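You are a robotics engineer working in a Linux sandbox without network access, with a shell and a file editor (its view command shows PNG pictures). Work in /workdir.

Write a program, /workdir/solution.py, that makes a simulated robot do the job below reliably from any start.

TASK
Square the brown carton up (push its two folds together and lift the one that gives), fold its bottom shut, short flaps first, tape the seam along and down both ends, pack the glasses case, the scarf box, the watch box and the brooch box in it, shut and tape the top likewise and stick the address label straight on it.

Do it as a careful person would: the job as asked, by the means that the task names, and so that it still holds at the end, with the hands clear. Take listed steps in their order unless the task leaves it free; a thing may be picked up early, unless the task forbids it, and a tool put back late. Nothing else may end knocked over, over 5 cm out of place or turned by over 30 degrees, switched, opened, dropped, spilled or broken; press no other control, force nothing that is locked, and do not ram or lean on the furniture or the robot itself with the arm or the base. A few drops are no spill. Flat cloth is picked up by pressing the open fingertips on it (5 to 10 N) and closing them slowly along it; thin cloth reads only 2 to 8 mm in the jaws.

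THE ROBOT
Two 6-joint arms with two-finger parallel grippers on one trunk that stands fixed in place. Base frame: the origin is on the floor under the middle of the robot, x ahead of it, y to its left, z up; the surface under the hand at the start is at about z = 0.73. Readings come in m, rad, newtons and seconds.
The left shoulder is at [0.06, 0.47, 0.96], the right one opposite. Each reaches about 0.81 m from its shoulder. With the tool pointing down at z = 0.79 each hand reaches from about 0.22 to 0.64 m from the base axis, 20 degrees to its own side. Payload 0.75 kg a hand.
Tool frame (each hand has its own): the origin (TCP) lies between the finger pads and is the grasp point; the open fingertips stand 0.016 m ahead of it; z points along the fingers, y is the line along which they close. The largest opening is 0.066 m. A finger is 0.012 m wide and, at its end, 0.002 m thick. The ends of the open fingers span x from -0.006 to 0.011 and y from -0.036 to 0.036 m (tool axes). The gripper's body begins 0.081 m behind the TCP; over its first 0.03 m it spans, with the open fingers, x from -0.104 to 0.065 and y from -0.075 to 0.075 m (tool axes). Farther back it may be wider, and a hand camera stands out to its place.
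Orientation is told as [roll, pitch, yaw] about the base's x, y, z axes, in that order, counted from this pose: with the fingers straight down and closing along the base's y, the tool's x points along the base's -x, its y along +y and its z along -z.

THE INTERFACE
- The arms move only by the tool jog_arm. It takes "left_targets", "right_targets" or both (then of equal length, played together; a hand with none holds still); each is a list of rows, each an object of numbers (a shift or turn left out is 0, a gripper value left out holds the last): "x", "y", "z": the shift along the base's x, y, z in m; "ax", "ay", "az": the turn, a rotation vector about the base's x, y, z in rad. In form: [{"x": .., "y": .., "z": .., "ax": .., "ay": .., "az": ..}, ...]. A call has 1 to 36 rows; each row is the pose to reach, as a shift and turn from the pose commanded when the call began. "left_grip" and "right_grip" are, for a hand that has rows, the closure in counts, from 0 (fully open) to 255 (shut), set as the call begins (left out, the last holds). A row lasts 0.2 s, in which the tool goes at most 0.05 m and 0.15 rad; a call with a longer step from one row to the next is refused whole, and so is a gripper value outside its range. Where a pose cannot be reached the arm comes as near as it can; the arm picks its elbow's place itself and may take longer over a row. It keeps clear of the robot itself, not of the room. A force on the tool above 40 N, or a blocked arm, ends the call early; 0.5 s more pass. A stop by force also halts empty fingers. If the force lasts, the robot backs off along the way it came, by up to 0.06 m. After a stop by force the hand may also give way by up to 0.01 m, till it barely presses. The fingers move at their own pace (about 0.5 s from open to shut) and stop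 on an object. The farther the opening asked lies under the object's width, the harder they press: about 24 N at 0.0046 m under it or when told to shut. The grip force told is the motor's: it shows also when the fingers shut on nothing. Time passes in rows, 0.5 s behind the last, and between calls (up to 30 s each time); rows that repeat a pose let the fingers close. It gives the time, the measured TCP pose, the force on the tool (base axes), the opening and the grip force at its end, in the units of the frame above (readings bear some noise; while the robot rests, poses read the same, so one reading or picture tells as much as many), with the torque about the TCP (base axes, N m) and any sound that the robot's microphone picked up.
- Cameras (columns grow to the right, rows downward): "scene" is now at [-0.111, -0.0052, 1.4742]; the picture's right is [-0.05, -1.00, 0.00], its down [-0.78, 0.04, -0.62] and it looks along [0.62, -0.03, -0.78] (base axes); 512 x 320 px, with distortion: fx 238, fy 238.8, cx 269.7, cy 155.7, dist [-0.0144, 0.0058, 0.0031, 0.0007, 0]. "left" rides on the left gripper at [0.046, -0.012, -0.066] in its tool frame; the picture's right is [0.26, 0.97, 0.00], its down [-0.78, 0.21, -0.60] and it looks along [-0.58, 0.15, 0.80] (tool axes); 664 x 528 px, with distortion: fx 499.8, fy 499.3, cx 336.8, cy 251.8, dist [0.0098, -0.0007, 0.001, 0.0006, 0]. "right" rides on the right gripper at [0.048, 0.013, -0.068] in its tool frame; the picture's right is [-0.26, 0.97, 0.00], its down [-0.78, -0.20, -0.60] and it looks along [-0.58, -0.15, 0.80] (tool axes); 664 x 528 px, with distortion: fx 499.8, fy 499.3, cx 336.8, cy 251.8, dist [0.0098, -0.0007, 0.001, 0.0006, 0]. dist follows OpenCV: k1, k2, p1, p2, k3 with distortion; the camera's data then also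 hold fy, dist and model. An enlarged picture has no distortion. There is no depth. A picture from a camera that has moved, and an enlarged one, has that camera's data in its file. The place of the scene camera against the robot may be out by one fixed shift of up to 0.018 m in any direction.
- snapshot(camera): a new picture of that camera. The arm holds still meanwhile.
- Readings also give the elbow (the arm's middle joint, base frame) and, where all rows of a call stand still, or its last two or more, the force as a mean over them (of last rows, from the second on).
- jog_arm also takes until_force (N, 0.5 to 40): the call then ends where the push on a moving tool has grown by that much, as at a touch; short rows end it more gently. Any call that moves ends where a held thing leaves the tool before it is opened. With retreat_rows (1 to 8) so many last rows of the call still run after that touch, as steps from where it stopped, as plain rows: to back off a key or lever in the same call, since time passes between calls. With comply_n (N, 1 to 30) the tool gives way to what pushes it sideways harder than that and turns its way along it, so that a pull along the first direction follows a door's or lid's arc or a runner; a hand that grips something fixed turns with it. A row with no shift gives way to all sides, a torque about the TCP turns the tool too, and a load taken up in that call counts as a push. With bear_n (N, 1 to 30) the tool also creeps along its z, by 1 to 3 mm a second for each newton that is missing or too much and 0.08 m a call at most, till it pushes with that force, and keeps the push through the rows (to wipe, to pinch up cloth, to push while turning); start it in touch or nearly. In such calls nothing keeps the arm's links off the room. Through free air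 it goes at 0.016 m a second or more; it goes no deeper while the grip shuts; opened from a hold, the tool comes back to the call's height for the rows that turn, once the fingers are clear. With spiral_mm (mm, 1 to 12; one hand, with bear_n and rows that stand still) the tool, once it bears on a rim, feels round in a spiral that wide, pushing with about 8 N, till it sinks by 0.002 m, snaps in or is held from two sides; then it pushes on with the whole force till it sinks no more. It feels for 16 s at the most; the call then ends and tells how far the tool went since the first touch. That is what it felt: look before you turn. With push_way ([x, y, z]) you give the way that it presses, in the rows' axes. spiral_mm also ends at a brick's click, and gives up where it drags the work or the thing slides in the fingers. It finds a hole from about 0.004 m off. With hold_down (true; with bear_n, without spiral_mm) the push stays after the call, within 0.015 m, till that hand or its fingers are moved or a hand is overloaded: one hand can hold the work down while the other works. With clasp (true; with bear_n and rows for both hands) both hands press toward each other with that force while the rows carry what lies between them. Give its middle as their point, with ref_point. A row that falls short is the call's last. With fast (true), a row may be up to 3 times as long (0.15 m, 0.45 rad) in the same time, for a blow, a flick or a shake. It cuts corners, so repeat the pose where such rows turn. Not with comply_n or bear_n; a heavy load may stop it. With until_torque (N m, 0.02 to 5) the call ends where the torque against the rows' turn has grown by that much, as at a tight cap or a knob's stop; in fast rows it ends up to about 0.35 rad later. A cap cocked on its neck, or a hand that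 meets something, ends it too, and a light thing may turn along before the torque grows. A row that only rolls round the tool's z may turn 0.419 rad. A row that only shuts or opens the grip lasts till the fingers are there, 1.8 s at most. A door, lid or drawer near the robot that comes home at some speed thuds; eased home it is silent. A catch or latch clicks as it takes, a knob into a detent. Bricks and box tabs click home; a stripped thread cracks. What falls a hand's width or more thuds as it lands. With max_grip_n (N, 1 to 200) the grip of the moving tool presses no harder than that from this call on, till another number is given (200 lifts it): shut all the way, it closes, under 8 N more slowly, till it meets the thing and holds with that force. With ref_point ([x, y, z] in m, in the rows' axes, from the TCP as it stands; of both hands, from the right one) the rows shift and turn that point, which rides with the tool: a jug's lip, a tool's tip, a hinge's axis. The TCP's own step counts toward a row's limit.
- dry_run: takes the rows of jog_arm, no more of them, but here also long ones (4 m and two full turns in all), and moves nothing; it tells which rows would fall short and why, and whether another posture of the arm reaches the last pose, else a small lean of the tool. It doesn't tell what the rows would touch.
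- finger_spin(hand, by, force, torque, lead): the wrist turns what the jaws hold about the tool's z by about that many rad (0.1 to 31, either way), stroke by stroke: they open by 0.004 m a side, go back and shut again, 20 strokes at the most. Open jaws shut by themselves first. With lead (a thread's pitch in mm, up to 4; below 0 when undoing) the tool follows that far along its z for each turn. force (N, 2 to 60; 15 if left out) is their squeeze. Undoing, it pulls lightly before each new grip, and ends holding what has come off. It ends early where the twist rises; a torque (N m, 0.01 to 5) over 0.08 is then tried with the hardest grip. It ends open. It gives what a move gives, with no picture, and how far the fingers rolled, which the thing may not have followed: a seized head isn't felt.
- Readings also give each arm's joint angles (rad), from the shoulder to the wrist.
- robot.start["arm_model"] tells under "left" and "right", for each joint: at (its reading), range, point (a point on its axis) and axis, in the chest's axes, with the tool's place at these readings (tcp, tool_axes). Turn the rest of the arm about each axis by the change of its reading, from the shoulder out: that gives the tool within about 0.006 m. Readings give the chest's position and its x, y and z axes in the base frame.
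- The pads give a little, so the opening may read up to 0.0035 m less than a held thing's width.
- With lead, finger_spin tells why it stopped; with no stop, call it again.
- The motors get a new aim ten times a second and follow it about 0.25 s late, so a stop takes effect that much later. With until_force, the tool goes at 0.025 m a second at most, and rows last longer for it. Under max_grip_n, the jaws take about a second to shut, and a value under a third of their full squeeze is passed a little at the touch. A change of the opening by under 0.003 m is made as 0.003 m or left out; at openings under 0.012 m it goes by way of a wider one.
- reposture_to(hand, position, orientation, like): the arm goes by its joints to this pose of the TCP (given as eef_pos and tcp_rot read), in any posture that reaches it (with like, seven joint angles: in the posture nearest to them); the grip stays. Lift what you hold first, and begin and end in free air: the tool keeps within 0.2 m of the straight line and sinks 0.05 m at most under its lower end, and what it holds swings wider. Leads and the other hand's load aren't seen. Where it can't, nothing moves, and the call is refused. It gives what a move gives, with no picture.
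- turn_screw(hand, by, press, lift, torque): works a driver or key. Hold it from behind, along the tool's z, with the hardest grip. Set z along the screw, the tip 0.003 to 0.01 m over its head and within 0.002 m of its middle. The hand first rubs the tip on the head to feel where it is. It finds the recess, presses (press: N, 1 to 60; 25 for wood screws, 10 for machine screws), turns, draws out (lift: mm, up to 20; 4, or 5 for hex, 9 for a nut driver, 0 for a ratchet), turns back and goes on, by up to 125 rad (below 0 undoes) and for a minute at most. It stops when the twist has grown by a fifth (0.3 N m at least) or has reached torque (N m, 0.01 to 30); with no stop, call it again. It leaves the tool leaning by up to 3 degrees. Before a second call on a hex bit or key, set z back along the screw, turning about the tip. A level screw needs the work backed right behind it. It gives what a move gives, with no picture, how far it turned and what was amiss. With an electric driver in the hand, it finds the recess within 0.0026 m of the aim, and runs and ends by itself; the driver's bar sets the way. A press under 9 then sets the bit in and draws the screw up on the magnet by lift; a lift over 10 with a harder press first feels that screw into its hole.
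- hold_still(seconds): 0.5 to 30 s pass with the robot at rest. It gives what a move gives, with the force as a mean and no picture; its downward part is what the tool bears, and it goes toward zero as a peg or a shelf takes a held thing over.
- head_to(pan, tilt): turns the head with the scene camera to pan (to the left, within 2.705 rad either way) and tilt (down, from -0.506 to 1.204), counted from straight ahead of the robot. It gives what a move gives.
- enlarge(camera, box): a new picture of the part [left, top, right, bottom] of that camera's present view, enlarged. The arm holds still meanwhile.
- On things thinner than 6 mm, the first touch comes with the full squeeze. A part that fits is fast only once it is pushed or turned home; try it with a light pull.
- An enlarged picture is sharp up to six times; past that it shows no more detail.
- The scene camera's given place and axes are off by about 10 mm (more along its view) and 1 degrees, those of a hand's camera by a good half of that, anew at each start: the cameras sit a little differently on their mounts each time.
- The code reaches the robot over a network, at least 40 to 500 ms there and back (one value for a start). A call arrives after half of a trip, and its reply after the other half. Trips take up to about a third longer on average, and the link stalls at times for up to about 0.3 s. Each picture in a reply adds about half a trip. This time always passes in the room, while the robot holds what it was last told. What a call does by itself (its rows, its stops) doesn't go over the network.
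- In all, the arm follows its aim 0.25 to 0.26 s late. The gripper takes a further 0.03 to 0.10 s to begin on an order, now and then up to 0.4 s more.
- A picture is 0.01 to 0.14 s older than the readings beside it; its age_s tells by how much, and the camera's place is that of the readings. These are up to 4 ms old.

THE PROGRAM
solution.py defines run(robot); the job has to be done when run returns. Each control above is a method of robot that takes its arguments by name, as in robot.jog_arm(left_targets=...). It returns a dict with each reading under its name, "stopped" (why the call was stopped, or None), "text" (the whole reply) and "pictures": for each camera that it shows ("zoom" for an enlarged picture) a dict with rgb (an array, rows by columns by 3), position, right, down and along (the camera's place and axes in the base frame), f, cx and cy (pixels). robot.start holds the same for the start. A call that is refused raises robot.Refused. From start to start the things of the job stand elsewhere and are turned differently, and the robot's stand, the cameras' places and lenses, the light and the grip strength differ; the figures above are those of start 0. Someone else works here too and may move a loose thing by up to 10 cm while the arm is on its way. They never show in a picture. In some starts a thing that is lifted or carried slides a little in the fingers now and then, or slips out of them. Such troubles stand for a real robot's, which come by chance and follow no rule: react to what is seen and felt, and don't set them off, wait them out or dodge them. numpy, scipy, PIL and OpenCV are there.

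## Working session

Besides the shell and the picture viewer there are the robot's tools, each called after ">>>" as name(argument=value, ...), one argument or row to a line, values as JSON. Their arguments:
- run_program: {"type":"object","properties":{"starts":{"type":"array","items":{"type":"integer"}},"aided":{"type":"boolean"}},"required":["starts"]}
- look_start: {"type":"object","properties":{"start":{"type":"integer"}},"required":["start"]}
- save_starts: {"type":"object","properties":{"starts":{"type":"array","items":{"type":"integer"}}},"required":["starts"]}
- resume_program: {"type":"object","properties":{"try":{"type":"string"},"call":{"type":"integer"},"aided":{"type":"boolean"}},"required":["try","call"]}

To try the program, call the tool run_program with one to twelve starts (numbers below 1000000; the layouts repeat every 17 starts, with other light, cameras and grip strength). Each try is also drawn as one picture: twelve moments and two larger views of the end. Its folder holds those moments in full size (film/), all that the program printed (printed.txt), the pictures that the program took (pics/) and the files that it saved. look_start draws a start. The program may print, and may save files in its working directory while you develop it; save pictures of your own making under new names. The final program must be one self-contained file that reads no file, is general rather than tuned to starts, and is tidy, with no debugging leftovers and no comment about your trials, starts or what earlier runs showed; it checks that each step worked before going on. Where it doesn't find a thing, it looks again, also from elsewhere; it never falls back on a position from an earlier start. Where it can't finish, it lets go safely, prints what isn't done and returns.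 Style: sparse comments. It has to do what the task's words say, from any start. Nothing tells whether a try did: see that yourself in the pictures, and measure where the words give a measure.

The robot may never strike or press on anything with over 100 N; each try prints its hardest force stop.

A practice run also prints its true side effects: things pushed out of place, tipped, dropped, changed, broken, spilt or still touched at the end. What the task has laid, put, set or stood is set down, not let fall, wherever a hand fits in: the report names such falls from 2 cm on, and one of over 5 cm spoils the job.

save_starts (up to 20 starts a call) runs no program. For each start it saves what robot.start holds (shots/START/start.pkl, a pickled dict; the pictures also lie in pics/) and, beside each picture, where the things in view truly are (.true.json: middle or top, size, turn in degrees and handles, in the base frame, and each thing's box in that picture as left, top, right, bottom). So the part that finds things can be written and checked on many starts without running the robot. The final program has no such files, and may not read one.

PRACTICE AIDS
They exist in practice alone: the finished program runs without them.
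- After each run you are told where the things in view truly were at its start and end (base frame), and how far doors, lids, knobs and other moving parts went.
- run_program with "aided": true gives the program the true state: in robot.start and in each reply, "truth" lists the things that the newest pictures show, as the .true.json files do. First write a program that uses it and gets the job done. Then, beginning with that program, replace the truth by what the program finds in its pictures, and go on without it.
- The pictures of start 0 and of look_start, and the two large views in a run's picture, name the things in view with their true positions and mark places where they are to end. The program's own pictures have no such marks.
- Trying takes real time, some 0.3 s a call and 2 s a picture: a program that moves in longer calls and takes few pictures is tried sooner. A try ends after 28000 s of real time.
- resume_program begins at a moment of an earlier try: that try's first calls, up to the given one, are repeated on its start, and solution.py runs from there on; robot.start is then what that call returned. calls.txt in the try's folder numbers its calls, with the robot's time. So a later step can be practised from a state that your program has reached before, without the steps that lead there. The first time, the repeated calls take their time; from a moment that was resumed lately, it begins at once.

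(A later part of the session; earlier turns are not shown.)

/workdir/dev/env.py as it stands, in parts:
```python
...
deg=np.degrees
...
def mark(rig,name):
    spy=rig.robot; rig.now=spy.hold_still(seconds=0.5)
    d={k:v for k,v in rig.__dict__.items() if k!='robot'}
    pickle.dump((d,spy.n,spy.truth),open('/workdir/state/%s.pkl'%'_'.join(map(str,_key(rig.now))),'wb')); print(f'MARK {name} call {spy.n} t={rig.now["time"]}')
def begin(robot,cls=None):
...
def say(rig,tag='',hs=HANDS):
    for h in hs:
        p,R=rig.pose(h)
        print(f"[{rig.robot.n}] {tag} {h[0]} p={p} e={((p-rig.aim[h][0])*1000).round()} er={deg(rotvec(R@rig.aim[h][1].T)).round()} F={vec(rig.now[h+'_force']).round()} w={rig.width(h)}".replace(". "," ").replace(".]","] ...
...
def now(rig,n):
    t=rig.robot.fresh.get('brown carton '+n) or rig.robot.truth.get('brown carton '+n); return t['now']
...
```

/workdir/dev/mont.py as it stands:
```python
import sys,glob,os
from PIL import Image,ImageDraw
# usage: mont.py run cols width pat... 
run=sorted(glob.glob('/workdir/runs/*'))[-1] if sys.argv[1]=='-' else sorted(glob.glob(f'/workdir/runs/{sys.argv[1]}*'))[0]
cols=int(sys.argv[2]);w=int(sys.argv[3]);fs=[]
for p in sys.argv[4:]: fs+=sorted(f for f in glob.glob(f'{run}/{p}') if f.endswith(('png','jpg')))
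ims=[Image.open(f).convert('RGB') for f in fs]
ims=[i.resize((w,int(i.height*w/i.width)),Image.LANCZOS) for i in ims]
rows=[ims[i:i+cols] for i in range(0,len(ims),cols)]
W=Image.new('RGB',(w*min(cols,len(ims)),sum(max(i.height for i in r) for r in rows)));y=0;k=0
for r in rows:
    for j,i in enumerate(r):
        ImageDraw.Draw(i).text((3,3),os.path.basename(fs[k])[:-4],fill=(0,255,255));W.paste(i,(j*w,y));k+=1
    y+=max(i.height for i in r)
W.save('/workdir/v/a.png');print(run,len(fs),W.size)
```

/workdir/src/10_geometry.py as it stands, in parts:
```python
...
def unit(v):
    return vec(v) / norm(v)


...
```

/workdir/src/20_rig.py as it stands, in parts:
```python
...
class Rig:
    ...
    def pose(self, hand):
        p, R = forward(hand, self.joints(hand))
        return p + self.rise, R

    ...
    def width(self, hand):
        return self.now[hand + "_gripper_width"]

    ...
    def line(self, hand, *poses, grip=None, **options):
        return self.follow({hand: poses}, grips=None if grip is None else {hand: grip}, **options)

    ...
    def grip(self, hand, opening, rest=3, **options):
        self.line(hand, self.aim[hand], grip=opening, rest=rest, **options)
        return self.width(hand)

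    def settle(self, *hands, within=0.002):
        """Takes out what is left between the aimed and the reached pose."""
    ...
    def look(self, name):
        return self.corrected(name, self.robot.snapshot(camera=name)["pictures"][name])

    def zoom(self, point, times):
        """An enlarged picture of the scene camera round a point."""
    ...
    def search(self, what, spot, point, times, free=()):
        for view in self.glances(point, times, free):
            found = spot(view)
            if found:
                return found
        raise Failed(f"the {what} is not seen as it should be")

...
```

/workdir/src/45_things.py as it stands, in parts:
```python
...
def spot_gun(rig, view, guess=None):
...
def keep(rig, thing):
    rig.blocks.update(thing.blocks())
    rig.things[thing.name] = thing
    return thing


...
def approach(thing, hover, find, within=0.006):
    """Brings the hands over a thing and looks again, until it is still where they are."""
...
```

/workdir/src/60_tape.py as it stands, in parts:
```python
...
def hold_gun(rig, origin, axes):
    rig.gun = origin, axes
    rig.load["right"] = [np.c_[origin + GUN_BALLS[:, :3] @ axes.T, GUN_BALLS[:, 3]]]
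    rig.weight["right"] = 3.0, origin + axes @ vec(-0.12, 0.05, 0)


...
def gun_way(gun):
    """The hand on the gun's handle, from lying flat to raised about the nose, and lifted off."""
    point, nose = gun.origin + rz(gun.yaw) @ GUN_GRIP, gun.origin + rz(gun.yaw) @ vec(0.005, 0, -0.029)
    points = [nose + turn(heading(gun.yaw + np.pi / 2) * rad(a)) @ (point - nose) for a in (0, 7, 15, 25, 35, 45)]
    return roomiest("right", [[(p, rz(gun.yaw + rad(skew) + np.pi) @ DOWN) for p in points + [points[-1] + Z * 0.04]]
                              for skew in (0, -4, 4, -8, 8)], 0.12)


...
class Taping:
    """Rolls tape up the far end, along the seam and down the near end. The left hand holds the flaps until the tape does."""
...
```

View /workdir/v/b.png

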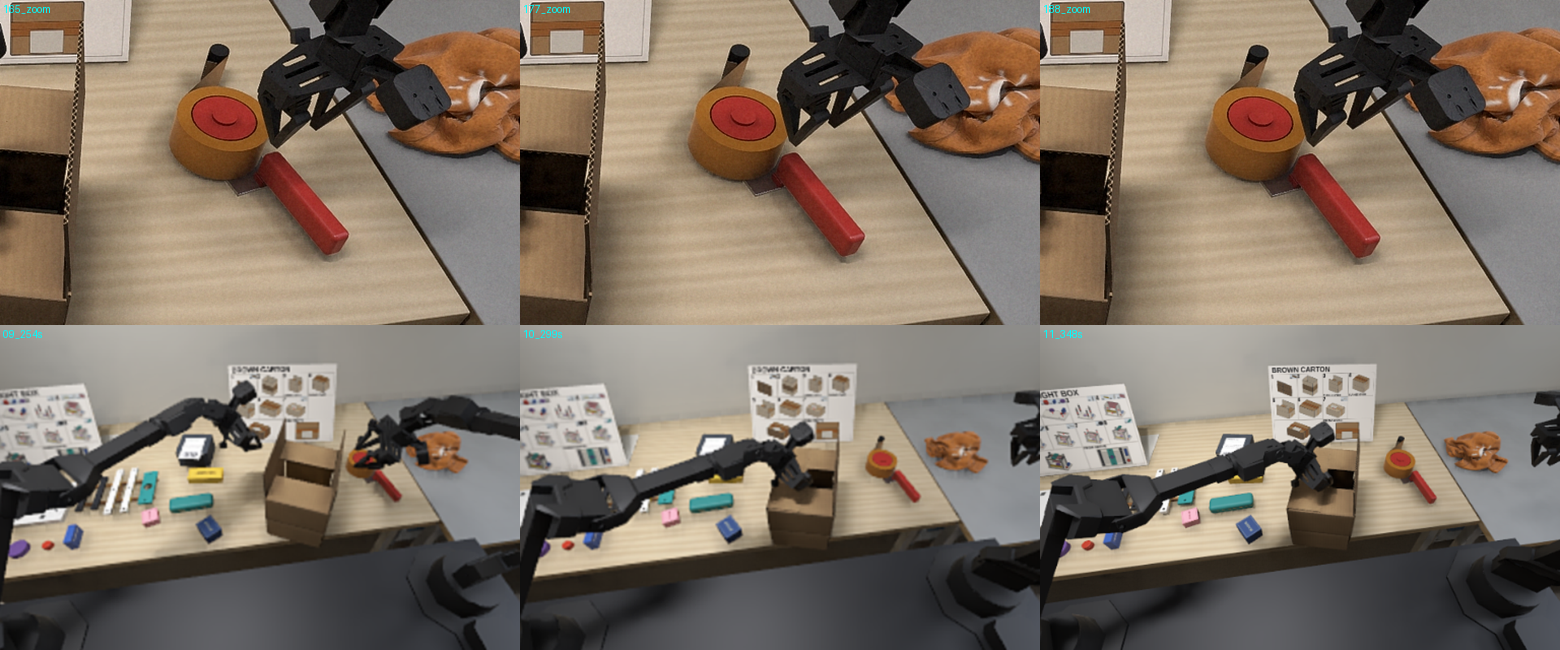

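```bash
cd /workdir && cat > dev/step.py <<'E'
from env import *
def gtruth(rig):
    rig.zoom(rig.pose('right')[0],4); g=rig.robot.fresh.get('red tape gun'); return g and (g['centre'],g['handles'][0],g['yaw'],g['tilt'])
def run(robot):
    rig=begin(robot); rig.verbose=0
    def hover(gun):
        p, R = gun_way(gun)[0]
        rig.go("right", (p + Z * 0.09, R), grip=0.055)
    def find(gun):
        return keep(rig, rig.search("tape gun", lambda view: spot_gun(rig, view, gun) or spot_gun(rig, view), gun.middle, 3.2, ["right"]))
    g=approach(rig.things["tape gun"], hover, find); way=gun_way(g); print(g.middle,deg(g.yaw),gtruth(rig))
    p, R = way[0]
    rig.line("right", (p + Z * 0.035, R), speed=0.02)
    rig.settle("right")
    rig.line("right", way[0], speed=0.01); say(rig,'down',['right']); print(gtruth(rig))
    for k in range(4):
        try: rig.grip("right", 0, rest=1, max_grip_n=12)
        except Failed as e: print(e)
        say(rig,f'grip {rig.now["right_grip_force"]} t {rig.now["time"]}',['right']); print(gtruth(rig))
    rig.look('right')
E
cat dev/log.sh
```

```text
cat: dev/log.sh: No such file or directory
```

>>> resume_program(
  try="091_start2",
  call=135,
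  aided=true,
)

```text
start 2: the program ran to its end; ended at 294 s after 16 calls; force stops 0; side effects: carton back bottom is still touched; tape gun is still touched; picture: runs/092_start2/film.png
truly, at the start (base frame, m): brown carton middle [0.438, -0.085, 0.732], turned -83.0 degrees; glasses case middle [0.472, 0.186, 0.748], turned -87.0 degrees; brown carton inside top [0.393, -0.09, 0.818], turned -83.0 degrees; scarf box middle [0.594, 0.141, 0.745], turned 84.0 degrees; watch box middle [0.358, 0.124, 0.75], turned -149.0 degrees; brooch box middle [0.435, 0.317, 0.744], turned -166.0 degrees; address label middle [0.686, 0.183, 0.805], turned -101.0 degrees; brown carton left bottom flap middle [0.344, -0.061, 0.739], turned to 0.0 degrees (shut 90.0, open 0.0); brown carton front bottom flap middle [0.344, -0.096, 0.732], turned to 0.0 degrees (shut 90.0, open 0.0); brown carton left wall middle [0.434, -0.05, 0.739], turned to 2.0 degrees (shut 90.0, open 0.0); brown carton back bottom flap middle [0.365, -0.265, 0.742], turned to 0.0 degrees (shut 90.0, open 0.0); brown carton left top flap middle [0.523, -0.039, 0.739], turned to 0.0 degrees (shut 90.0, open 0.0); brown carton back wall middle [0.458, -0.254, 0.742], turned to 178.0 degrees (shut 90.0, open 0.0); brown carton front top flap middle [0.531, -0.074, 0.732], turned to 0.0 degrees (shut 90.0, open 0.0); phone bridge middle [0.567, 0.345, 0.747], turned -90.0 degrees
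truly, at the end (base frame, m): brown carton middle [0.373, -0.203, 0.866], turned -17.0 degrees; glasses case middle [0.472, 0.186, 0.748], turned -87.0 degrees; scarf box middle [0.594, 0.141, 0.745], turned 84.0 degrees; watch box middle [0.358, 0.124, 0.75], turned -149.0 degrees; brooch box middle [0.435, 0.317, 0.744], turned -166.0 degrees; address label middle [0.686, 0.183, 0.805], turned -101.0 degrees; brown carton back bottom flap middle [0.405, -0.077, 0.917], turned to 90.3 degrees (shut 90.0, open 0.0); red tape gun middle [0.525, -0.456, 0.759], turned 11.0 degrees; brown carton left bottom flap middle [0.32, -0.095, 0.913], turned to 90.3 degrees (shut 90.0, open 0.0); brown carton right bottom flap middle [0.47, -0.144, 0.913], turned to 90.3 degrees (shut 90.0, open 0.0); brown carton front bottom flap middle [0.375, -0.197, 0.96], turned to 8.2 degrees (shut 90.0, open 0.0); brown carton back wall middle [0.418, -0.035, 0.866], turned to 87.9 degrees (shut 90.0, open 0.0); brown carton left wall middle [0.279, -0.084, 0.866], turned to 92.1 degrees (shut 90.0, open 0.0); brown carton front top flap middle [0.374, -0.201, 0.773], turned to 3.8 degrees (shut 90.0, open 0.0); brown carton left top flap middle [0.279, -0.083, 0.776], turned to -0.1 degrees (shut 90.0, open 0.0); brown carton right top flap middle [0.511, -0.155, 0.776], turned to 0.4 degrees (shut 90.0, open 0.0)
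truly, parts that move: brown carton left bottom flap turns from 90 (shut) to 0 (open) degrees: 0 at the start, 0 to 146.5 on the way, 90.3 at the end; brown carton front bottom flap turns from 90 (shut) to 0 (open) degrees: 0 at the start, -1.5 to 8.2 on the way, 8.2 at the end; brown carton left wall turns from 90 (shut) to 0 (open) degrees: 2 at the start, 2 to 135 on the way, 92.1 at the end; brown carton back bottom flap turns from 90 (shut) to 0 (open) degrees: 0 at the start, -1.4 to 90.3 on the way, 90.3 at the end; brown carton left top flap turns from 90 (shut) to 0 (open) degrees: 0 at the start, -0.1 to 0 on the way, -0.1 at the end; brown carton back wall turns from 90 (shut) to 0 (open) degrees: 178 at the start, 45 to 178 on the way, 87.9 at the end; brown carton front top flap turns from 90 (shut) to 0 (open) degrees: 0 at the start, -0.1 to 3.8 on the way, 3.8 at the end; brown carton back top flap turns from 90 (shut) to 0 (open) degrees: 0 at the start, -0.3 to 4 on the way, 3.6 at the end
```

```bash
cd /workdir && cat > dev/log.sh <<'E'
#!/bin/bash
# log.sh RUNPREFIX [width]
for d in /workdir/runs/$1*; do echo "== $d"; cut -c1-${2:-220} $(find $d -name log.txt | head -1); done
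E
chmod +x dev/log.sh; dev/log.sh 092; python dev/mont.py 092 3 520 'pics/*.png' >/dev/null; ls runs/092*/pics/*.png | xargs -n1 basename | tr '\n' ' '
```

```text
== /workdir/runs/092_start2
resumed, mismatch 0.2
[ 0.515 -0.467  0.759] 13.24921560659051 ([0.525, -0.458, 0.759], [0.437, -0.495, 0.759], 12.0, 0)
[141] down r p=[ 0.497 -0.482 0.75 ] e=[-0 -2 0] er=[-0 -0 -0] F=[ 0 -0 2] w=0.0552
([0.525, -0.458, 0.759], [0.437, -0.495, 0.759], 12.0, 0)
[143] grip 10.2 t 288.4 r p=[ 0.496 -0.482 0.749] e=[-1 -2 -1] er=[-0 0 -0] F=[-1 0 4] w=0.0284
([0.525, -0.456, 0.759], [0.436, -0.491, 0.759], 11.0, 0)
[145] grip 9.9 t 289.9 r p=[ 0.496 -0.482 0.749] e=[-1 -2 -1] er=[-0 0 -0] F=[-3 1 4] w=0.0284
([0.525, -0.456, 0.759], [0.436, -0.491, 0.759], 11.0, 0)
[147] grip 10.0 t 291.4 r p=[ 0.496 -0.482 0.749] e=[-1 -2 -1] er=[-0 0 -0] F=[-3 2 4] w=0.0284
([0.525, -0.456, 0.759], [0.436, -0.491, 0.759], 11.0, 0)
[149] grip 9.6 t 292.9 r p=[ 0.496 -0.482 0.749] e=[-1 -2 -1] er=[-0 0 -0] F=[-2 0 5] w=0.0284
([0.525, -0.456, 0.759], [0.436, -0.491, 0.759], 11.0, 0)
166_zoom.png 168_zoom.png 172_zoom.png 174_zoom.png 176_zoom.png 178_zoom.png 180_zoom.png 181_right.png 
```

```bash
cd /workdir && python dev/mont.py 092 2 760 'pics/172_zoom.png' 'pics/174_zoom.png' 'pics/181_right.png'
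```

```text
/workdir/runs/092_start2 3 (1520, 1079)
```

View /workdir/v/a.png

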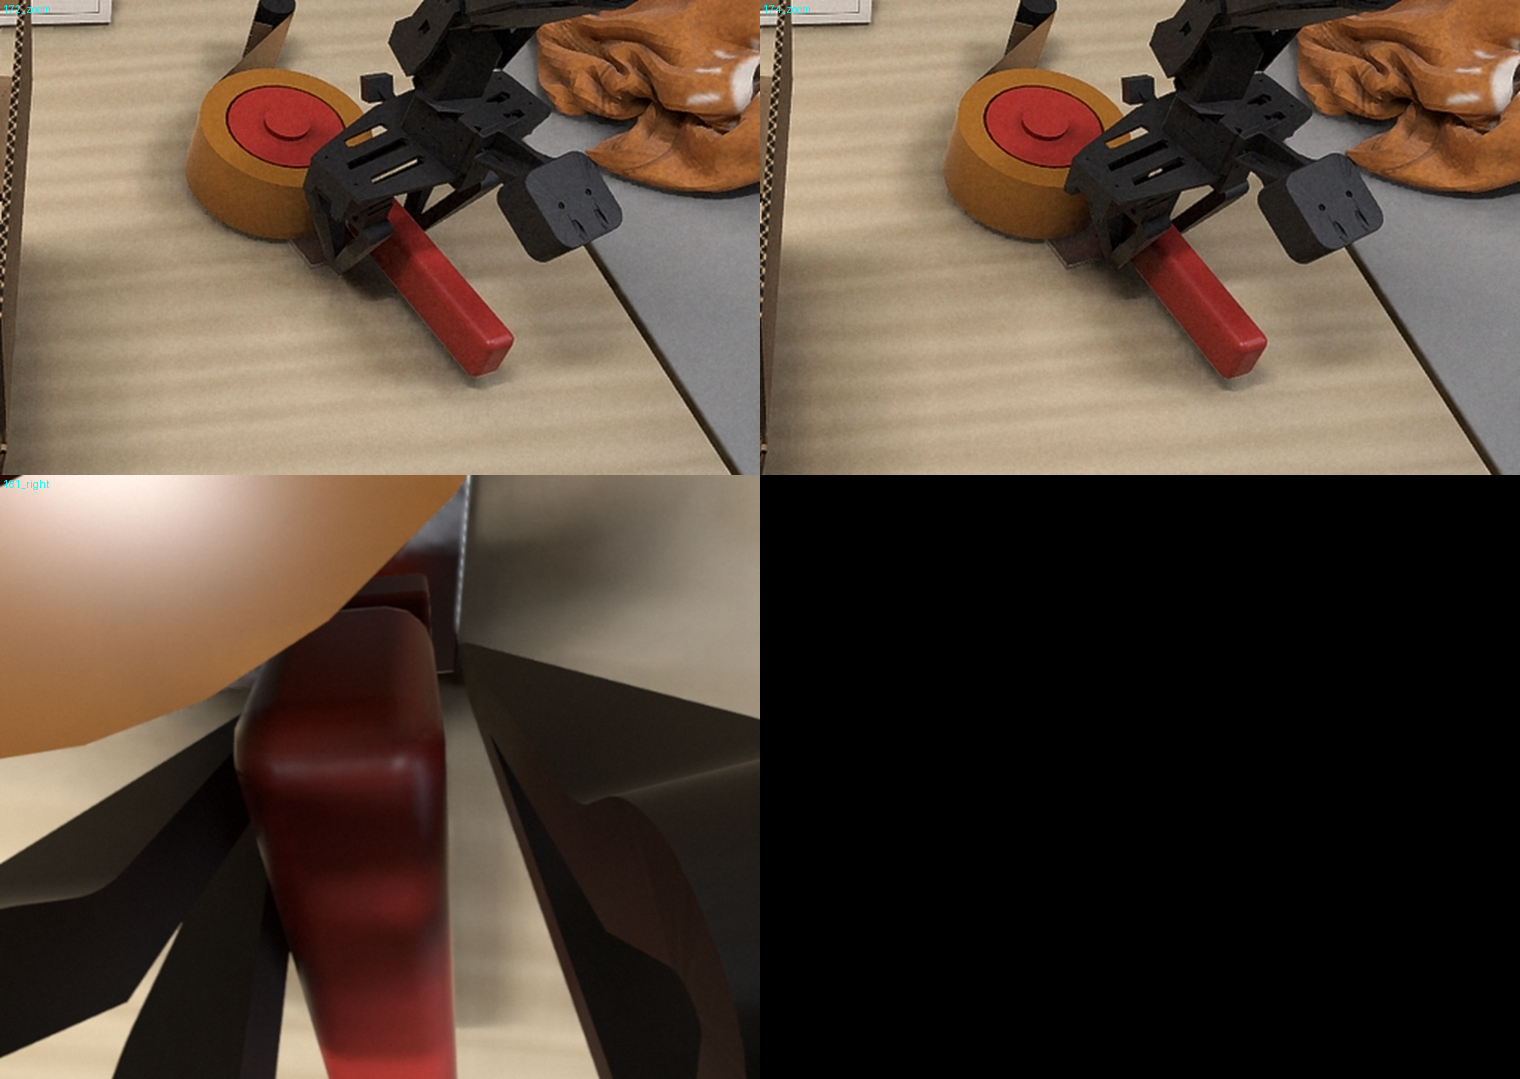

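```bash
cd /workdir && ls runs/091_start0/pics/*.png | xargs -n1 basename | tail -22 | tr '\n' ' '; tail -32 runs/091_start0/calls.txt | tr '\n' ';'
```

```text
213_zoom.png 220_zoom.png 221_zoom.png 222_zoom.png 231_zoom.png 232_zoom.png 233_zoom.png 239_zoom.png 240_zoom.png 241_zoom.png 243_zoom.png 247_zoom.png 248_zoom.png 249_zoom.png 255_zoom.png 257_zoom.png 261_zoom.png 263_zoom.png 268_zoom.png 270_zoom.png 272_zoom.png 277_zoom.png 209 380.4 s enlarge;210 382.0 s jog_arm;211 383.1 s jog_arm;212 383.2 s enlarge;213 383.8 s enlarge;214 384.2 s enlarge;215 388.0 s jog_arm;216 389.3 s jog_arm;217 390.4 s jog_arm;218 391.4 s jog_arm;219 392.5 s jog_arm;220 392.7 s enlarge;221 394.9 s jog_arm;222 395.1 s enlarge;223 397.0 s jog_arm;224 398.7 s jog_arm;225 400.4 s jog_arm;226 400.5 s enlarge;227 402.7 s jog_arm;228 402.8 s enlarge;229 404.8 s jog_arm;230 406.5 s jog_arm;231 408.2 s jog_arm;232 408.4 s enlarge;233 410.6 s jog_arm;234 410.7 s enlarge;235 412.7 s jog_arm;236 412.9 s enlarge;237 416.4 s jog_arm;238 419.3 s jog_arm;239 427.7 s jog_arm;240 427.9 s enlarge;
```

```bash
cd /workdir && python dev/mont.py 091_start0 3 560 'pics/249_zoom.png' 'pics/255_zoom.png' 'pics/257_zoom.png' 'pics/261_zoom.png' 'pics/272_zoom.png' 'film/11*'
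```

```text
/workdir/runs/091_start0 6 (1680, 700)
```

View /workdir/v/a.png

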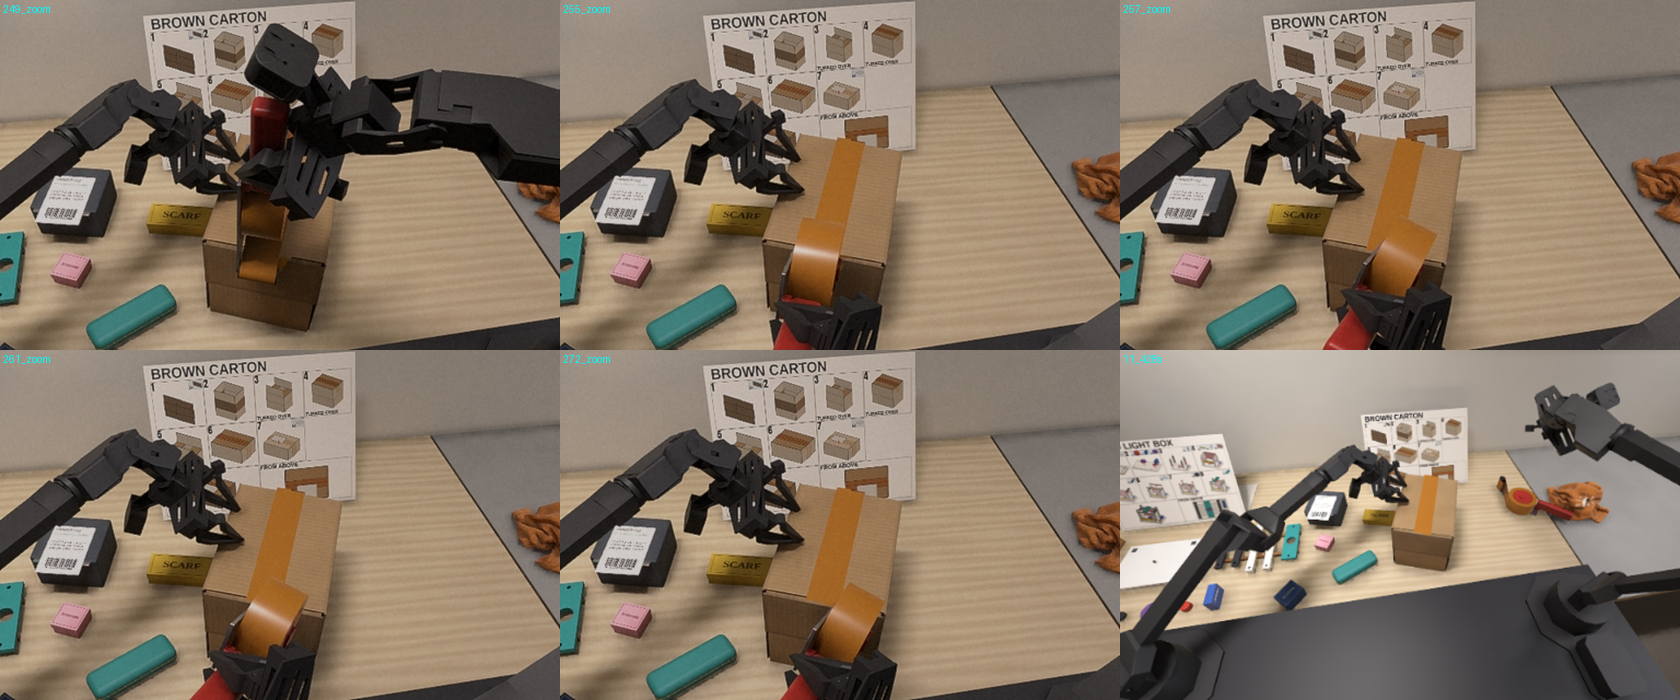

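```bash
cd /workdir && for s in 10 12 13 8 9; do echo "=== $s"; awk '/MARK gun/{f=1} /MARK tape|MARK turn/{f=0} f' runs/091_start$s/log.txt | grep -v "heard: rip\|give\|^   \[.*miss" | cut -c1-170; done
```

```text
=== 10
MARK gun cpu 0 call 144 t=322.4
   hold [0.7 3.3] 8.3 match 0.80 0.70
   on n [117   3 -31] TRUE [138   7 -44] twist 4.0 droop -0.8 tilt 89 hand 90
   up n [115   4  -8] TRUE [138  12 -20] twist 4.9 droop 0.6 tilt 91 hand 91
   lead -0.009282831560129434
   hold [ 0.  -1.1] -0.1 match 0.79 0.64
    n [79 -8 29] TRUE [85 -6 15] twist -0.6 droop -1.4 tilt 90 hand 91
   hold [-0.  -0.9] -0.2 match 0.81 0.56
    n [30 -7 30] TRUE [35 -5 15] twist -0.3 droop -1.3 tilt 91 hand 91
   hold [-0.  -1.4] -0.2 match 0.75 0.58
    n [-30  -6  29] TRUE [-26  -3  15] twist -0.7 droop -0.7 tilt 91 hand 91
   hold [ 0.  -0.3] -0.1 match 0.78 0.56
    n [-92  -3  28] TRUE [-82  -1  15] twist -0.0 droop -0.8 tilt 92 hand 92
   edge n [-152   -6   18] TRUE [-146   -7    3] twist -1.2 droop -1.4 tilt 91 hand 91
   hold [ 0.  -1.5] -0.2 match 0.65 0.50
   hold [ 0.  -1.9] -1.2 match 0.66 0.50
    n [-166   -2    7] TRUE [-157   -2   -8] twist -0.5 droop -1.0 tilt 88 hand 89
   before n [-150    1  -19] TRUE [-136    7  -35] twist -3.8 droop 1.2 tilt 92 hand 91
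   [212]>> heard: snap, rip
   on n [-134    1   -7] TRUE [-138   -7  -43] twist -11.4 droop -2.7 tilt 98 hand 90
   down n [-133    0  -34] TRUE [-136   -8  -70] twist -11.0 droop -2.6 tilt 98 hand 90
   [216]>> heard: snap
   cells [ 1.  1.  1.  1.  1.  1.  1.  1.  1.  1. -1.]
   hold [-2.7  1.3] -0.8 match 0.84 0.74
   on n [109   2 -34] TRUE [137   1 -56] twist 5.0 droop -0.3 tilt 91 hand 90
   up n [105   5 -12] TRUE [137   4 -32] twist 5.7 droop -0.2 tilt 91 hand 90
   lead -0.01864679044628778
   hold [ 0.  -0.5] 0.1 match 0.87 0.66
    n [ 87 -15  31] TRUE [122 -13  14] twist 6.4 droop -0.2 tilt 92 hand 92
   hold [-0.  -2.6] 0.2 match 0.86 0.63
    n [ 28 -19  32] TRUE [ 64 -13  16] twist 6.6 droop 0.9 tilt 90 hand 91
   hold [ 0.  -4.8] -0.0 match 0.69 0.60
   hold [ 0.  -5.5] -0.1 match 0.70 0.60
    n [-40 -27  26] TRUE [ 11 -24  16] twist 10.8 droop 0.5 tilt 83 hand 88
   [266]>> heard: snap
   hold [ 0.  -0.9] -0.0 match 0.52 0.65
   hold [-0.  -1.1] -0.1 match 0.53 0.65
    n [-105   -2    7] TRUE [-103 -103   13] twist -0.1 droop -28.9 tilt 63 hand 66
   edge n [-163  -19  -14] TRUE [-166    0  -34] twist -3.9 droop 7.4 tilt 97 hand 98
   hold [0.  3.4] 0.1 match 0.68 0.54
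   hold [0.1 4.1] 1.1 match 0.67 0.54
    n [-173    0    9] TRUE [-176   19  -10] twist -3.7 droop 7.1 tilt 97 hand 97
   before n [-150   -0  -19] TRUE [-138   18  -36] twist -4.2 droop 7.3 tilt 92 hand 93
   on n [-134    2   -7] TRUE [-137  -20  -45] twist -10.4 droop -3.6 tilt 101 hand 90
   down n [-132   -1  -36] TRUE [-138  -22  -75] twist -10.9 droop -3.5 tilt 101 hand 90
   [292]>> heard: snap
   cells [ 1.  1.  1.  1.  1.  1.  1.  1.  1.  1. -1.]
   hold [ 4.7 -9.2] 20.6 match 0.76 0.63
   on n [122   6 -34] TRUE [140  23 -56] twist 3.0 droop 2.6 tilt 94 hand 93
   up n [120  10 -10] TRUE [136  24 -33] twist 2.5 droop 2.0 tilt 93 hand 92
   lead -0.004538628428318009
   hold [0.  4.2] -0.2 match 0.84 0.55
    n [112   0  -8] TRUE [137   3 -27] twist 3.8 droop -1.9 tilt 94 hand 94
   hold [ 0.  -6.3] 0.3 match 0.56 0.51
   hold [-0.  -8.5] 0.7 match 0.61 0.50
    n [ 63  14 -13] TRUE [144   9 -14] twist 16.6 droop -8.0 tilt 75 hand 86
   [336]>> stopped in row 5 (right hand): the arm was blocked; the commanded pose is now the measured one
     F [2.1, -3.3, 3.6] [0.3, -3.1, -2.0] qL [0.853, 1.138, 0.0, 0.3, 0.569, 1.21, 2.218] qR [0.562, -0.194, 0.0, 1.984, 0.735, 0.398, -1.398]
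FAILED in tape stopped in row 5 (right hand): the arm was blocked; the commanded pose is now the measured one ['tape:27', 'tape_seam:256', 'strip:237', 'seam:208', 'roll:
failed: c=[ 0.372 -0.176  0.866] long=[-0.72  0.69 -0.  ] up=[ 0.  0. -1.] wall 89 B 91 91 90 90 T ? ? ? -0
=== 12
MARK gun cpu 0 call 143 t=316.5
   hold [-3.5 -3.5] 9.5 match 0.83 0.62
   on n [118  -0 -32] TRUE [136   5 -40] twist 2.7 droop 1.6 tilt 91 hand 91
   up n [118  -1 -12] TRUE [138   6 -20] twist 3.3 droop 2.1 tilt 91 hand 91
   lead -0.005795774650404012
   hold [-0.   1.5] 0.1 match 0.88 0.60
    n [109  -9  15] TRUE [129  -8  10] twist 3.6 droop 0.2 tilt 93 hand 93
   hold [-0.  -2.3] 0.1 match 0.82 0.48
    n [ 25 -17  22] TRUE [ 43 -13  15] twist 2.8 droop 0.9 tilt 89 hand 91
   hold [-0.  -2.6] 0.2 match 0.82 0.48
    n [-33 -14  22] TRUE [-19  -8  15] twist 1.5 droop 1.5 tilt 90 hand 92
   [189]>> heard: snap, rip
   hold [-0.  -1.1] 0.1 match 0.82 0.44
    n [-88  -8  22] TRUE [-74  -2  16] twist 1.2 droop 0.9 tilt 91 hand 93
   edge n [-150   -9   14] TRUE [-138   -2    8] twist 0.9 droop 0.9 tilt 91 hand 93
   hold [-0.  -0.3] 0.1 match 0.81 0.31
    n [-160   -2    8] TRUE [-148    6    2] twist 1.1 droop 1.2 tilt 89 hand 91
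   before n [-151    1  -19] TRUE [-143   14  -22] twist -1.7 droop 3.3 tilt 88 hand 91
   on n [-133    3   -4] TRUE [-137   -0  -22] twist -6.7 droop -0.9 tilt 94 hand 91
   down n [-131    1  -30] TRUE [-140  -28  -50] twist -7.3 droop -8.3 tilt 98 hand 88
   [215]>> heard: snap
   cells [ 1.   1.   1.   1.  -1.  -0.9  1.   1.   1.   1.   1. ]
   hold [ 6.  -6.4] 3.0 match 0.81 0.58
   on n [120   4 -36] TRUE [138  11 -45] twist 3.2 droop 2.6 tilt 94 hand 93
   up n [118   4 -13] TRUE [139  12 -22] twist 3.7 droop 2.7 tilt 93 hand 93
   lead -0.0061714755203975125
   hold [-0.  -2.3] 0.2 match 0.85 0.60
    n [74 -7 23] TRUE [83 -3 16] twist 0.4 droop 1.4 tilt 91 hand 93
   hold [-0.   4.3] 0.0 match 0.84 0.55
    n [24  8 27] TRUE [27 19 19] twist -1.5 droop 3.0 tilt 99 hand 100
   hold [-0.  -3.3] 0.2 match 0.79 0.51
    n [-34 -14  24] TRUE [-29 -10  15] twist -1.0 droop 1.3 tilt 90 hand 92
   hold [0.  1.2] 0.1 match 0.77 0.47
    n [-85  -2  26] TRUE [-89  17  18] twist -3.4 droop 5.2 tilt 98 hand 100
   edge n [-149  -12   11] TRUE [-149    6    2] twist -2.6 droop 5.2 tilt 95 hand 97
   hold [0.  0.9] 0.1 match 0.56 0.32
   hold [0.1 1.7] 1.0 match 0.55 0.32
    n [-160   -0    7] TRUE [-160   19   -2] twist -2.7 droop 5.4 tilt 93 hand 95
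   before n [-150    0  -20] TRUE [-145   23  -29] twist -3.6 droop 6.9 tilt 89 hand 93
   on n [-131   -0   -8] TRUE [-137   -9  -32] twist -8.3 droop -1.9 tilt 95 hand 90
   down n [-131   -2  -36] TRUE [-137  -12  -61] twist -8.3 droop -2.0 tilt 95 hand 91
   [278]>> heard: snap
   cells [1. 1. 1. 1. 1. 1. 1. 1. 1. 1. 1.]
taped: c=[0. 0. 0.] long=[1. 0. 0.] up=[0. 0. 1.] wall ? B ? ? ? ? T ? ? ? ?
MARK gun cpu 1 call 583 t=1197.0
   hold [-3.9 -1.5] 10.3 match 0.78 0.55
   on n [122  -1 -33] TRUE [137  -0 -37] twist 3.5 droop -0.1 tilt 89 hand 90
   up n [121  -1 -10] TRUE [138  -0 -13] twist 3.9 droop -0.0 tilt 89 hand 90
   lead -0.0027589185613513534
   hold [-0.  -0.9] 0.1 match 0.81 0.51
    n [70 -4 20] TRUE [81 -3 15] twist 2.4 droop 0.0 tilt 92 hand 92
   hold [-0.  -2.5] 0.1 match 0.78 0.44
    n [ 27 -12  20] TRUE [ 38 -12  14] twist 1.5 droop -0.2 tilt 90 hand 90
   [620]>> left hand out of reach, approached as far as the arm can: row 4 (row 4: joint 2 at its end (1 is at the shoulder); short by 0.01 m and 0.0 rad)
FAILED in tape out of reach ['tape:27', 'tape_seam:256', 'strip:237', 'seam:207', 'make_way:190', 'line:147', 'follow:137']
failed: c=[ 0.402 -0.162  0.782] long=[ 0.89 -0.45  0.  ] up=[-0. -0.  1.] wall 90 B 90 ? ? 90 T 90 90 90 90
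=== 13
MARK gun cpu 0 call 148 t=272.0
   hold [-1.9  1. ] 6.3 match 0.91 0.66
   on n [118  -0 -38] TRUE [138  -0 -37] twist 3.6 droop -0.4 tilt 89 hand 89
   up n [117   1 -16] TRUE [138   1 -16] twist 3.9 droop -0.5 tilt 89 hand 89
   lead -0.0068921310079896325
   hold [-0.  -1.3] 0.1 match 0.89 0.64
    n [87 -4 14] TRUE [105  -2  16] twist 4.2 droop 0.1 tilt 91 hand 91
   hold [-0.  -1.2] 0.1 match 0.86 0.53
    n [ 33 -10  14] TRUE [51 -9 15] twist 4.1 droop 0.2 tilt 91 hand 91
   hold [ 0.  -1.3] 0.1 match 0.84 0.61
    n [-25  -5  16] TRUE [-13  -6  16] twist 1.7 droop -0.6 tilt 92 hand 91
   hold [-0.  -0.2] -0.0 match 0.84 0.67
    n [-88  -5  16] TRUE [-78  -3  16] twist 1.4 droop 0.1 tilt 93 hand 93
   edge n [-155   -6    6] TRUE [-144   -4    5] twist 1.3 droop -0.1 tilt 92 hand 92
   hold [-0.  -0.2] 0.1 match 0.79 0.59
    n [-166    0    6] TRUE [-155    1    6] twist 1.0 droop 0.1 tilt 90 hand 90
   before n [-151    0  -19] TRUE [-143    0  -17] twist 0.0 droop -0.2 tilt 91 hand 90
   on n [-131   -1   -3] TRUE [-137  -15  -18] twist -6.4 droop -4.6 tilt 94 hand 89
   down n [-130   -3  -30] TRUE [-138  -21  -46] twist -6.9 droop -6.0 tilt 95 hand 89
   [216]>> heard: snap
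   cells [1. 1. 1. 1. 1. 1. 1. 1. 1. 1. 1.]
taped: c=[0. 0. 0.] long=[1. 0. 0.] up=[0. 0. 1.] wall ? B ? ? ? ? T ? ? ? ?
MARK gun cpu 0 call 519 t=913.4
   hold [-0.3  1.1] 6.1 match 0.84 0.61
   on n [123  -6 -35] TRUE [138  -4 -33] twist 4.6 droop -0.3 tilt 89 hand 89
   up n [121  -6 -16] TRUE [136  -4 -14] twist 4.6 droop -0.3 tilt 89 hand 89
   lead -0.003142506717920268
   hold [-0.  -1.4] 0.2 match 0.83 0.60
    n [81 -7 15] TRUE [95 -5 15] twist 4.3 droop 0.4 tilt 91 hand 92
   hold [-0.   0.8] 0.1 match 0.85 0.58
    n [28 -5 15] TRUE [36 -6 15] twist 2.5 droop -0.5 tilt 93 hand 93
   [554]>> left hand out of reach, approached as far as the arm can: row 2 (row 2: joint 2 at its end (1 is at the shoulder); short by 0.011 m and 0.017 rad)
FAILED in tape out of reach ['tape:27', 'tape_seam:256', 'strip:237', 'seam:207', 'make_way:190', 'line:147', 'follow:137']
failed: c=[ 0.426 -0.161  0.782] long=[ 0.91 -0.42  0.  ] up=[-0. -0.  1.] wall 92 B 90 ? ? 90 T 90 90 90 90
=== 8
MARK gun cpu 0 call 150 t=302.2
   hold [-0.7  2.3] 6.1 match 0.86 0.65
   on n [115   3 -34] TRUE [137  -6 -34] twist 4.7 droop -2.0 tilt 89 hand 89
   up n [115   3 -16] TRUE [138  -3 -17] twist 5.1 droop -1.0 tilt 88 hand 89
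   lead -0.009036986679528625
   hold [-0.  -1.8] 0.2 match 0.87 0.65
    n [72 -8 17] TRUE [ 95 -10  15] twist 5.2 droop 0.5 tilt 91 hand 92
   hold [-0.  -0.2] 0.1 match 0.86 0.52
    n [25 -5 18] TRUE [38 -8 15] twist 2.2 droop -0.4 tilt 92 hand 92
   hold [-0.  -1.8] 0.2 match 0.85 0.61
    n [-36  -9  18] TRUE [-23  -8  16] twist 2.0 droop 0.4 tilt 91 hand 92
   hold [-0.  -0.2] 0.2 match 0.89 0.63
    n [-91  -6  18] TRUE [-77  -3  16] twist 2.3 droop 0.6 tilt 93 hand 93
   edge n [-152   -8   10] TRUE [-139   -5    7] twist 2.0 droop -0.0 tilt 91 hand 92
   hold [-0.  -0.3] 0.1 match 0.85 0.54
    n [-165   -1    8] TRUE [-152    2    6] twist 1.6 droop -0.2 tilt 89 hand 90
   before n [-152    1  -19] TRUE [-143    6  -14] twist 0.7 droop 0.2 tilt 89 hand 90
   on n [-126   -1   -1] TRUE [-139  -34  -14] twist -6.6 droop -11.6 tilt 92 hand 87
   before n [-151    7  -19] TRUE [-166  -32  -30] twist -6.2 droop -13.4 tilt 90 hand 84
   on n [-124    3   -4] TRUE [-140  -36  -18] twist -6.9 droop -13.0 tilt 91 hand 85
   before n [-150   -7  -18] TRUE [-170  -48  -29] twist -6.8 droop -14.4 tilt 90 hand 84
   on n [-123   -9    1] TRUE [-142  -52  -13] twist -7.1 droop -14.5 tilt 92 hand 85
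   down n [-123  -10  -27] TRUE [-142  -54  -41] twist -6.8 droop -14.8 tilt 92 hand 85
   [227]>> heard: snap
   cells [ 1.  1.  1.  1.  1.  1.  1.  1.  1.  1. -1.]
   hold [1.1 3.5] 0.1 match 0.83 0.67
   on n [112   3 -34] TRUE [138  -8 -38] twist 6.4 droop -1.5 tilt 89 hand 89
   up n [112   3 -15] TRUE [138  -6 -18] twist 6.5 droop -1.5 tilt 89 hand 89
   lead -0.01242389355633744
   hold [-0.  -2.2] 0.2 match 0.87 0.65
    n [73 -1 20] TRUE [98 -4 16] twist 6.1 droop 0.2 tilt 92 hand 92
   hold [-0. -0.] 0.1 match 0.90 0.62
    n [20 -6 20] TRUE [45 -8 16] twist 6.1 droop 0.4 tilt 94 hand 94
   hold [-0.  -0.1] 0.2 match 0.93 0.60
    n [-38  -6  19] TRUE [-16  -7  16] twist 5.2 droop 0.3 tilt 94 hand 94
   hold [-0. -0.] 0.1 match 0.91 0.60
    n [-97  -7  21] TRUE [-78  -8  16] twist 4.0 droop -0.1 tilt 94 hand 94
   edge n [-158  -10    9] TRUE [-138  -10    4] twist 4.1 droop 0.0 tilt 92 hand 93
   hold [-0.  -0.3] 0.1 match 0.77 0.48
    n [-171    0    9] TRUE [-149    3    4] twist 4.6 droop 0.4 tilt 90 hand 91
   before n [-149   -2  -19] TRUE [-137    1  -15] twist 1.4 droop 0.6 tilt 90 hand 90
   on n [-133    1   -6] TRUE [-134    1  -22] twist -5.9 droop -0.0 tilt 93 hand 91
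   down n [-132   -2  -33] TRUE [-136   -5  -50] twist -6.7 droop -1.0 tilt 93 hand 91
   [287]>> heard: snap
   cells [1. 1. 1. 1. 1. 1. 1. 1. 1. 1. 1.]
taped: c=[0. 0. 0.] long=[1. 0. 0.] up=[0. 0. 1.] wall ? B ? ? ? ? T ? ? ? ?
MARK gun cpu 1 call 608 t=1165.2
   hold [-5.2 -3.4] 13.5 match 0.84 0.58
   on n [123  -3 -34] TRUE [137   1 -37] twist 3.6 droop 0.1 tilt 89 hand 90
   up n [122  -3 -12] TRUE [137   2 -14] twist 4.1 droop 0.5 tilt 89 hand 90
   lead -0.0016952977120706925
   hold [-0.  -0.6] 0.0 match 0.90 0.54
    n [78 -7 18] TRUE [93 -1 16] twist 4.1 droop 0.7 tilt 92 hand 93
   hold [-0.  -0.7] 0.0 match 0.88 0.48
    n [30 -7 18] TRUE [44 -4 15] twist 2.9 droop 0.1 tilt 91 hand 92
   hold [-0.  -0.3] 0.1 match 0.86 0.52
    n [-29  -3  18] TRUE [-11  -1  16] twist 3.5 droop 0.4 tilt 92 hand 93
   hold [-0.  -0.1] 0.1 match 0.82 0.52
    n [-89  -4  18] TRUE [-66  -3  16] twist 2.8 droop 0.4 tilt 92 hand 93
   edge n [-139   -5   19] TRUE [-118   -4   16] twist 2.6 droop 0.3 tilt 92 hand 93
   hold [-0. -0.] 0.0 match 0.79 0.42
    n [-157    2    7] TRUE [-136   -1    5] twist 2.7 droop 0.0 tilt 89 hand 90
   before n [-149   -0  -20] TRUE [-140   -9  -22] twist -1.7 droop -1.7 tilt 89 hand 89
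   on n [-135    3   -9] TRUE [-136  -21  -22] twist -5.6 droop -6.3 tilt 93 hand 89
   down n [-132   -1  -36] TRUE [-141  -49  -52] twist -6.5 droop -13.2 tilt 97 hand 86
   [668]>> heard: snap
   cells [1.  1.  1.  1.  1.  1.  1.  1.  1.  1.  0.9]
taped: c=[0. 0. 0.] long=[1. 0. 0.] up=[0. 0. 1.] wall ? B ? ? ? ? T ? ? ? ?
=== 9
MARK gun cpu 0 call 176 t=360.5
   hold [1.1 2.9] 7.5 match 0.89 0.63
   on n [119  -0 -32] TRUE [137   1 -30] twist 3.2 droop -0.3 tilt 89 hand 90
   up n [117   1  -8] TRUE [138   3  -6] twist 4.2 droop -0.2 tilt 89 hand 90
   lead -0.007126451407261591
   hold [0.  0.1] -0.1 match 0.84 0.64
    n [75 -2 16] TRUE [84 -1 15] twist 0.8 droop -0.4 tilt 92 hand 93
   hold [-0. -0.] 0.1 match 0.88 0.54
    n [24 -7 15] TRUE [34 -7 15] twist 0.6 droop -0.4 tilt 91 hand 92
   hold [ 0. -1.] 0.2 match 0.82 0.64
    n [-39  -4  15] TRUE [-30  -2  15] twist 0.3 droop 0.0 tilt 91 hand 92
   hold [ 0.  -0.2] 0.1 match 0.81 0.65
    n [-90  -7  15] TRUE [-82  -2  15] twist -0.0 droop 0.6 tilt 92 hand 93
   edge n [-152   -8    6] TRUE [-144   -8    6] twist -0.4 droop -0.9 tilt 90 hand 91
   hold [-0.  -0.4] 0.2 match 0.81 0.60
    n [-165   -4    7] TRUE [-155   -1    9] twist 0.5 droop -0.2 tilt 89 hand 89
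   before n [-151    2  -20] TRUE [-143    4  -16] twist -0.3 droop -0.5 tilt 89 hand 90
   on n [-129    0   -5] TRUE [-136   -4  -20] twist -7.6 droop -2.1 tilt 92 hand 90
   down n [-128   -0  -33] TRUE [-137  -15  -49] twist -7.8 droop -5.3 tilt 94 hand 89
   [239]>> heard: snap
   cells [1. 1. 1. 1. 1. 1. 1. 1. 1. 1. 1.]
taped: c=[0. 0. 0.] long=[1. 0. 0.] up=[0. 0. 1.] wall ? B ? ? ? ? T ? ? ? ?
```

```bash
cd /workdir
cat >> dev/env.py <<'E'

def gauge(rig):
    """rigid map truth -> my frame, from items and gun on the table"""
    if not hasattr(rig,'gau'):
        a=[];b=[]
        for n in ITEMS+['address label']:
            t=rig.robot.truth.get(n)
            if t and n in rig.things: a.append(t['centre'][:2]); b.append(rig.things[n].middle[:2])
        t=rig.robot.truth['red tape gun']; g=rig.things['tape gun']
        a+=[t['handles'][0][:2]]*3; b+=[(g.origin+rz(g.yaw)@vec(-.234,.032,0))[:2]]*3
        a=vec(a);b=vec(b);A=a-a.mean(0);B=b-b.mean(0); th=np.arctan2((A[:,0]*B[:,1]-A[:,1]*B[:,0]).sum(),(A*B).sum())
        R=rz(th); rig.gau=R,np.r_[b.mean(0),0]-R@np.r_[a.mean(0),0]
        print('gauge',deg(th).round(2),rig.gau[1],'res',((a@R[:2,:2].T+rig.gau[1][:2]-b)*1000).round().ravel())
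    return rig.gau
E
cat > dev/step.py <<'E'
from env import *
import env
def snap(rig,tag,out):
    v=rig.look('right'); p,R=rig.pose('right'); z=rig.zoom(p+R[:,2]*.08,3.3); g=rig.robot.fresh.get('red tape gun')
    G,t=gauge(rig); h=R.T@(G@vec(g['handles'][0])+t-p); c=R.T@(G@vec(g['centre'])+t-p); d=unit(c-h)
    print(tag,'w',rig.width('right'),'handle',(h*1000).round(),'droop',deg(np.arctan2(d[2],d[0])).round(1),'rock',deg(np.arcsin(d[1])).round(1),'tilt',g['tilt'])
    out.append((tag,v,z,(p,R),g,rig.width('right')))
def run(robot):
    rig=begin(robot); rig.verbose=0; out=[]
    env.GUN_GRIP[:]=(-0.2,0.037,-0.0115)
    def hover(gun):
        p, R = gun_way(gun)[0]
        rig.go("right", (p + Z * 0.09, R), grip=0.055)
    def find(gun):
        return keep(rig, rig.search("tape gun", lambda view: spot_gun(rig, view, gun) or spot_gun(rig, view), gun.middle, 3.2, ["right"]))
    g=approach(rig.things["tape gun"], hover, find); way=gun_way(g); print(rig.robot.fresh['red tape gun']); gauge(rig); rig.home=g
    p, R = way[0]; snap(rig,'hover',out)
    rig.line("right", (p + Z * 0.035, R), speed=0.02)
    rig.settle("right")
    rig.line("right", way[0], speed=0.01); say(rig,'down',['right']); snap(rig,'down',out)
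    rig.grip("right", 0, rest=6, max_grip_n=12); snap(rig,'light',out)
    rig.weight["right"] = 1.5, np.zeros(3)
    rig.line("right", *way[1:-1], (way[-2][0] + Z * 0.008, R), speed=0.012); snap(rig,'raised',out)
    rig.grip("right", 0, rest=6, max_grip_n=200); snap(rig,'hard',out)
    axes = (ry(-GUN_DROOP) @ DOWN @ rz(np.pi)).T
    hold_gun(rig, axes @ -GUN_GRIP, axes)
    rig.line("right", way[-1], speed=0.02); snap(rig,'lifted',out)
    T=Taping(rig,rig.things['carton'])
    for pitch in (28,52,75):
        rig.go("right", T.pose(0.12, 0.09, pitch), pace=0.6); snap(rig,f'pitch {pitch}',out)
    rig.stage=6; mark(rig,'gun')
    d={k:v for k,v in rig.__dict__.items() if k!='robot'}
    pickle.dump((d,out),open('hold.pkl','wb'))
E
```

```text
(no output)
```

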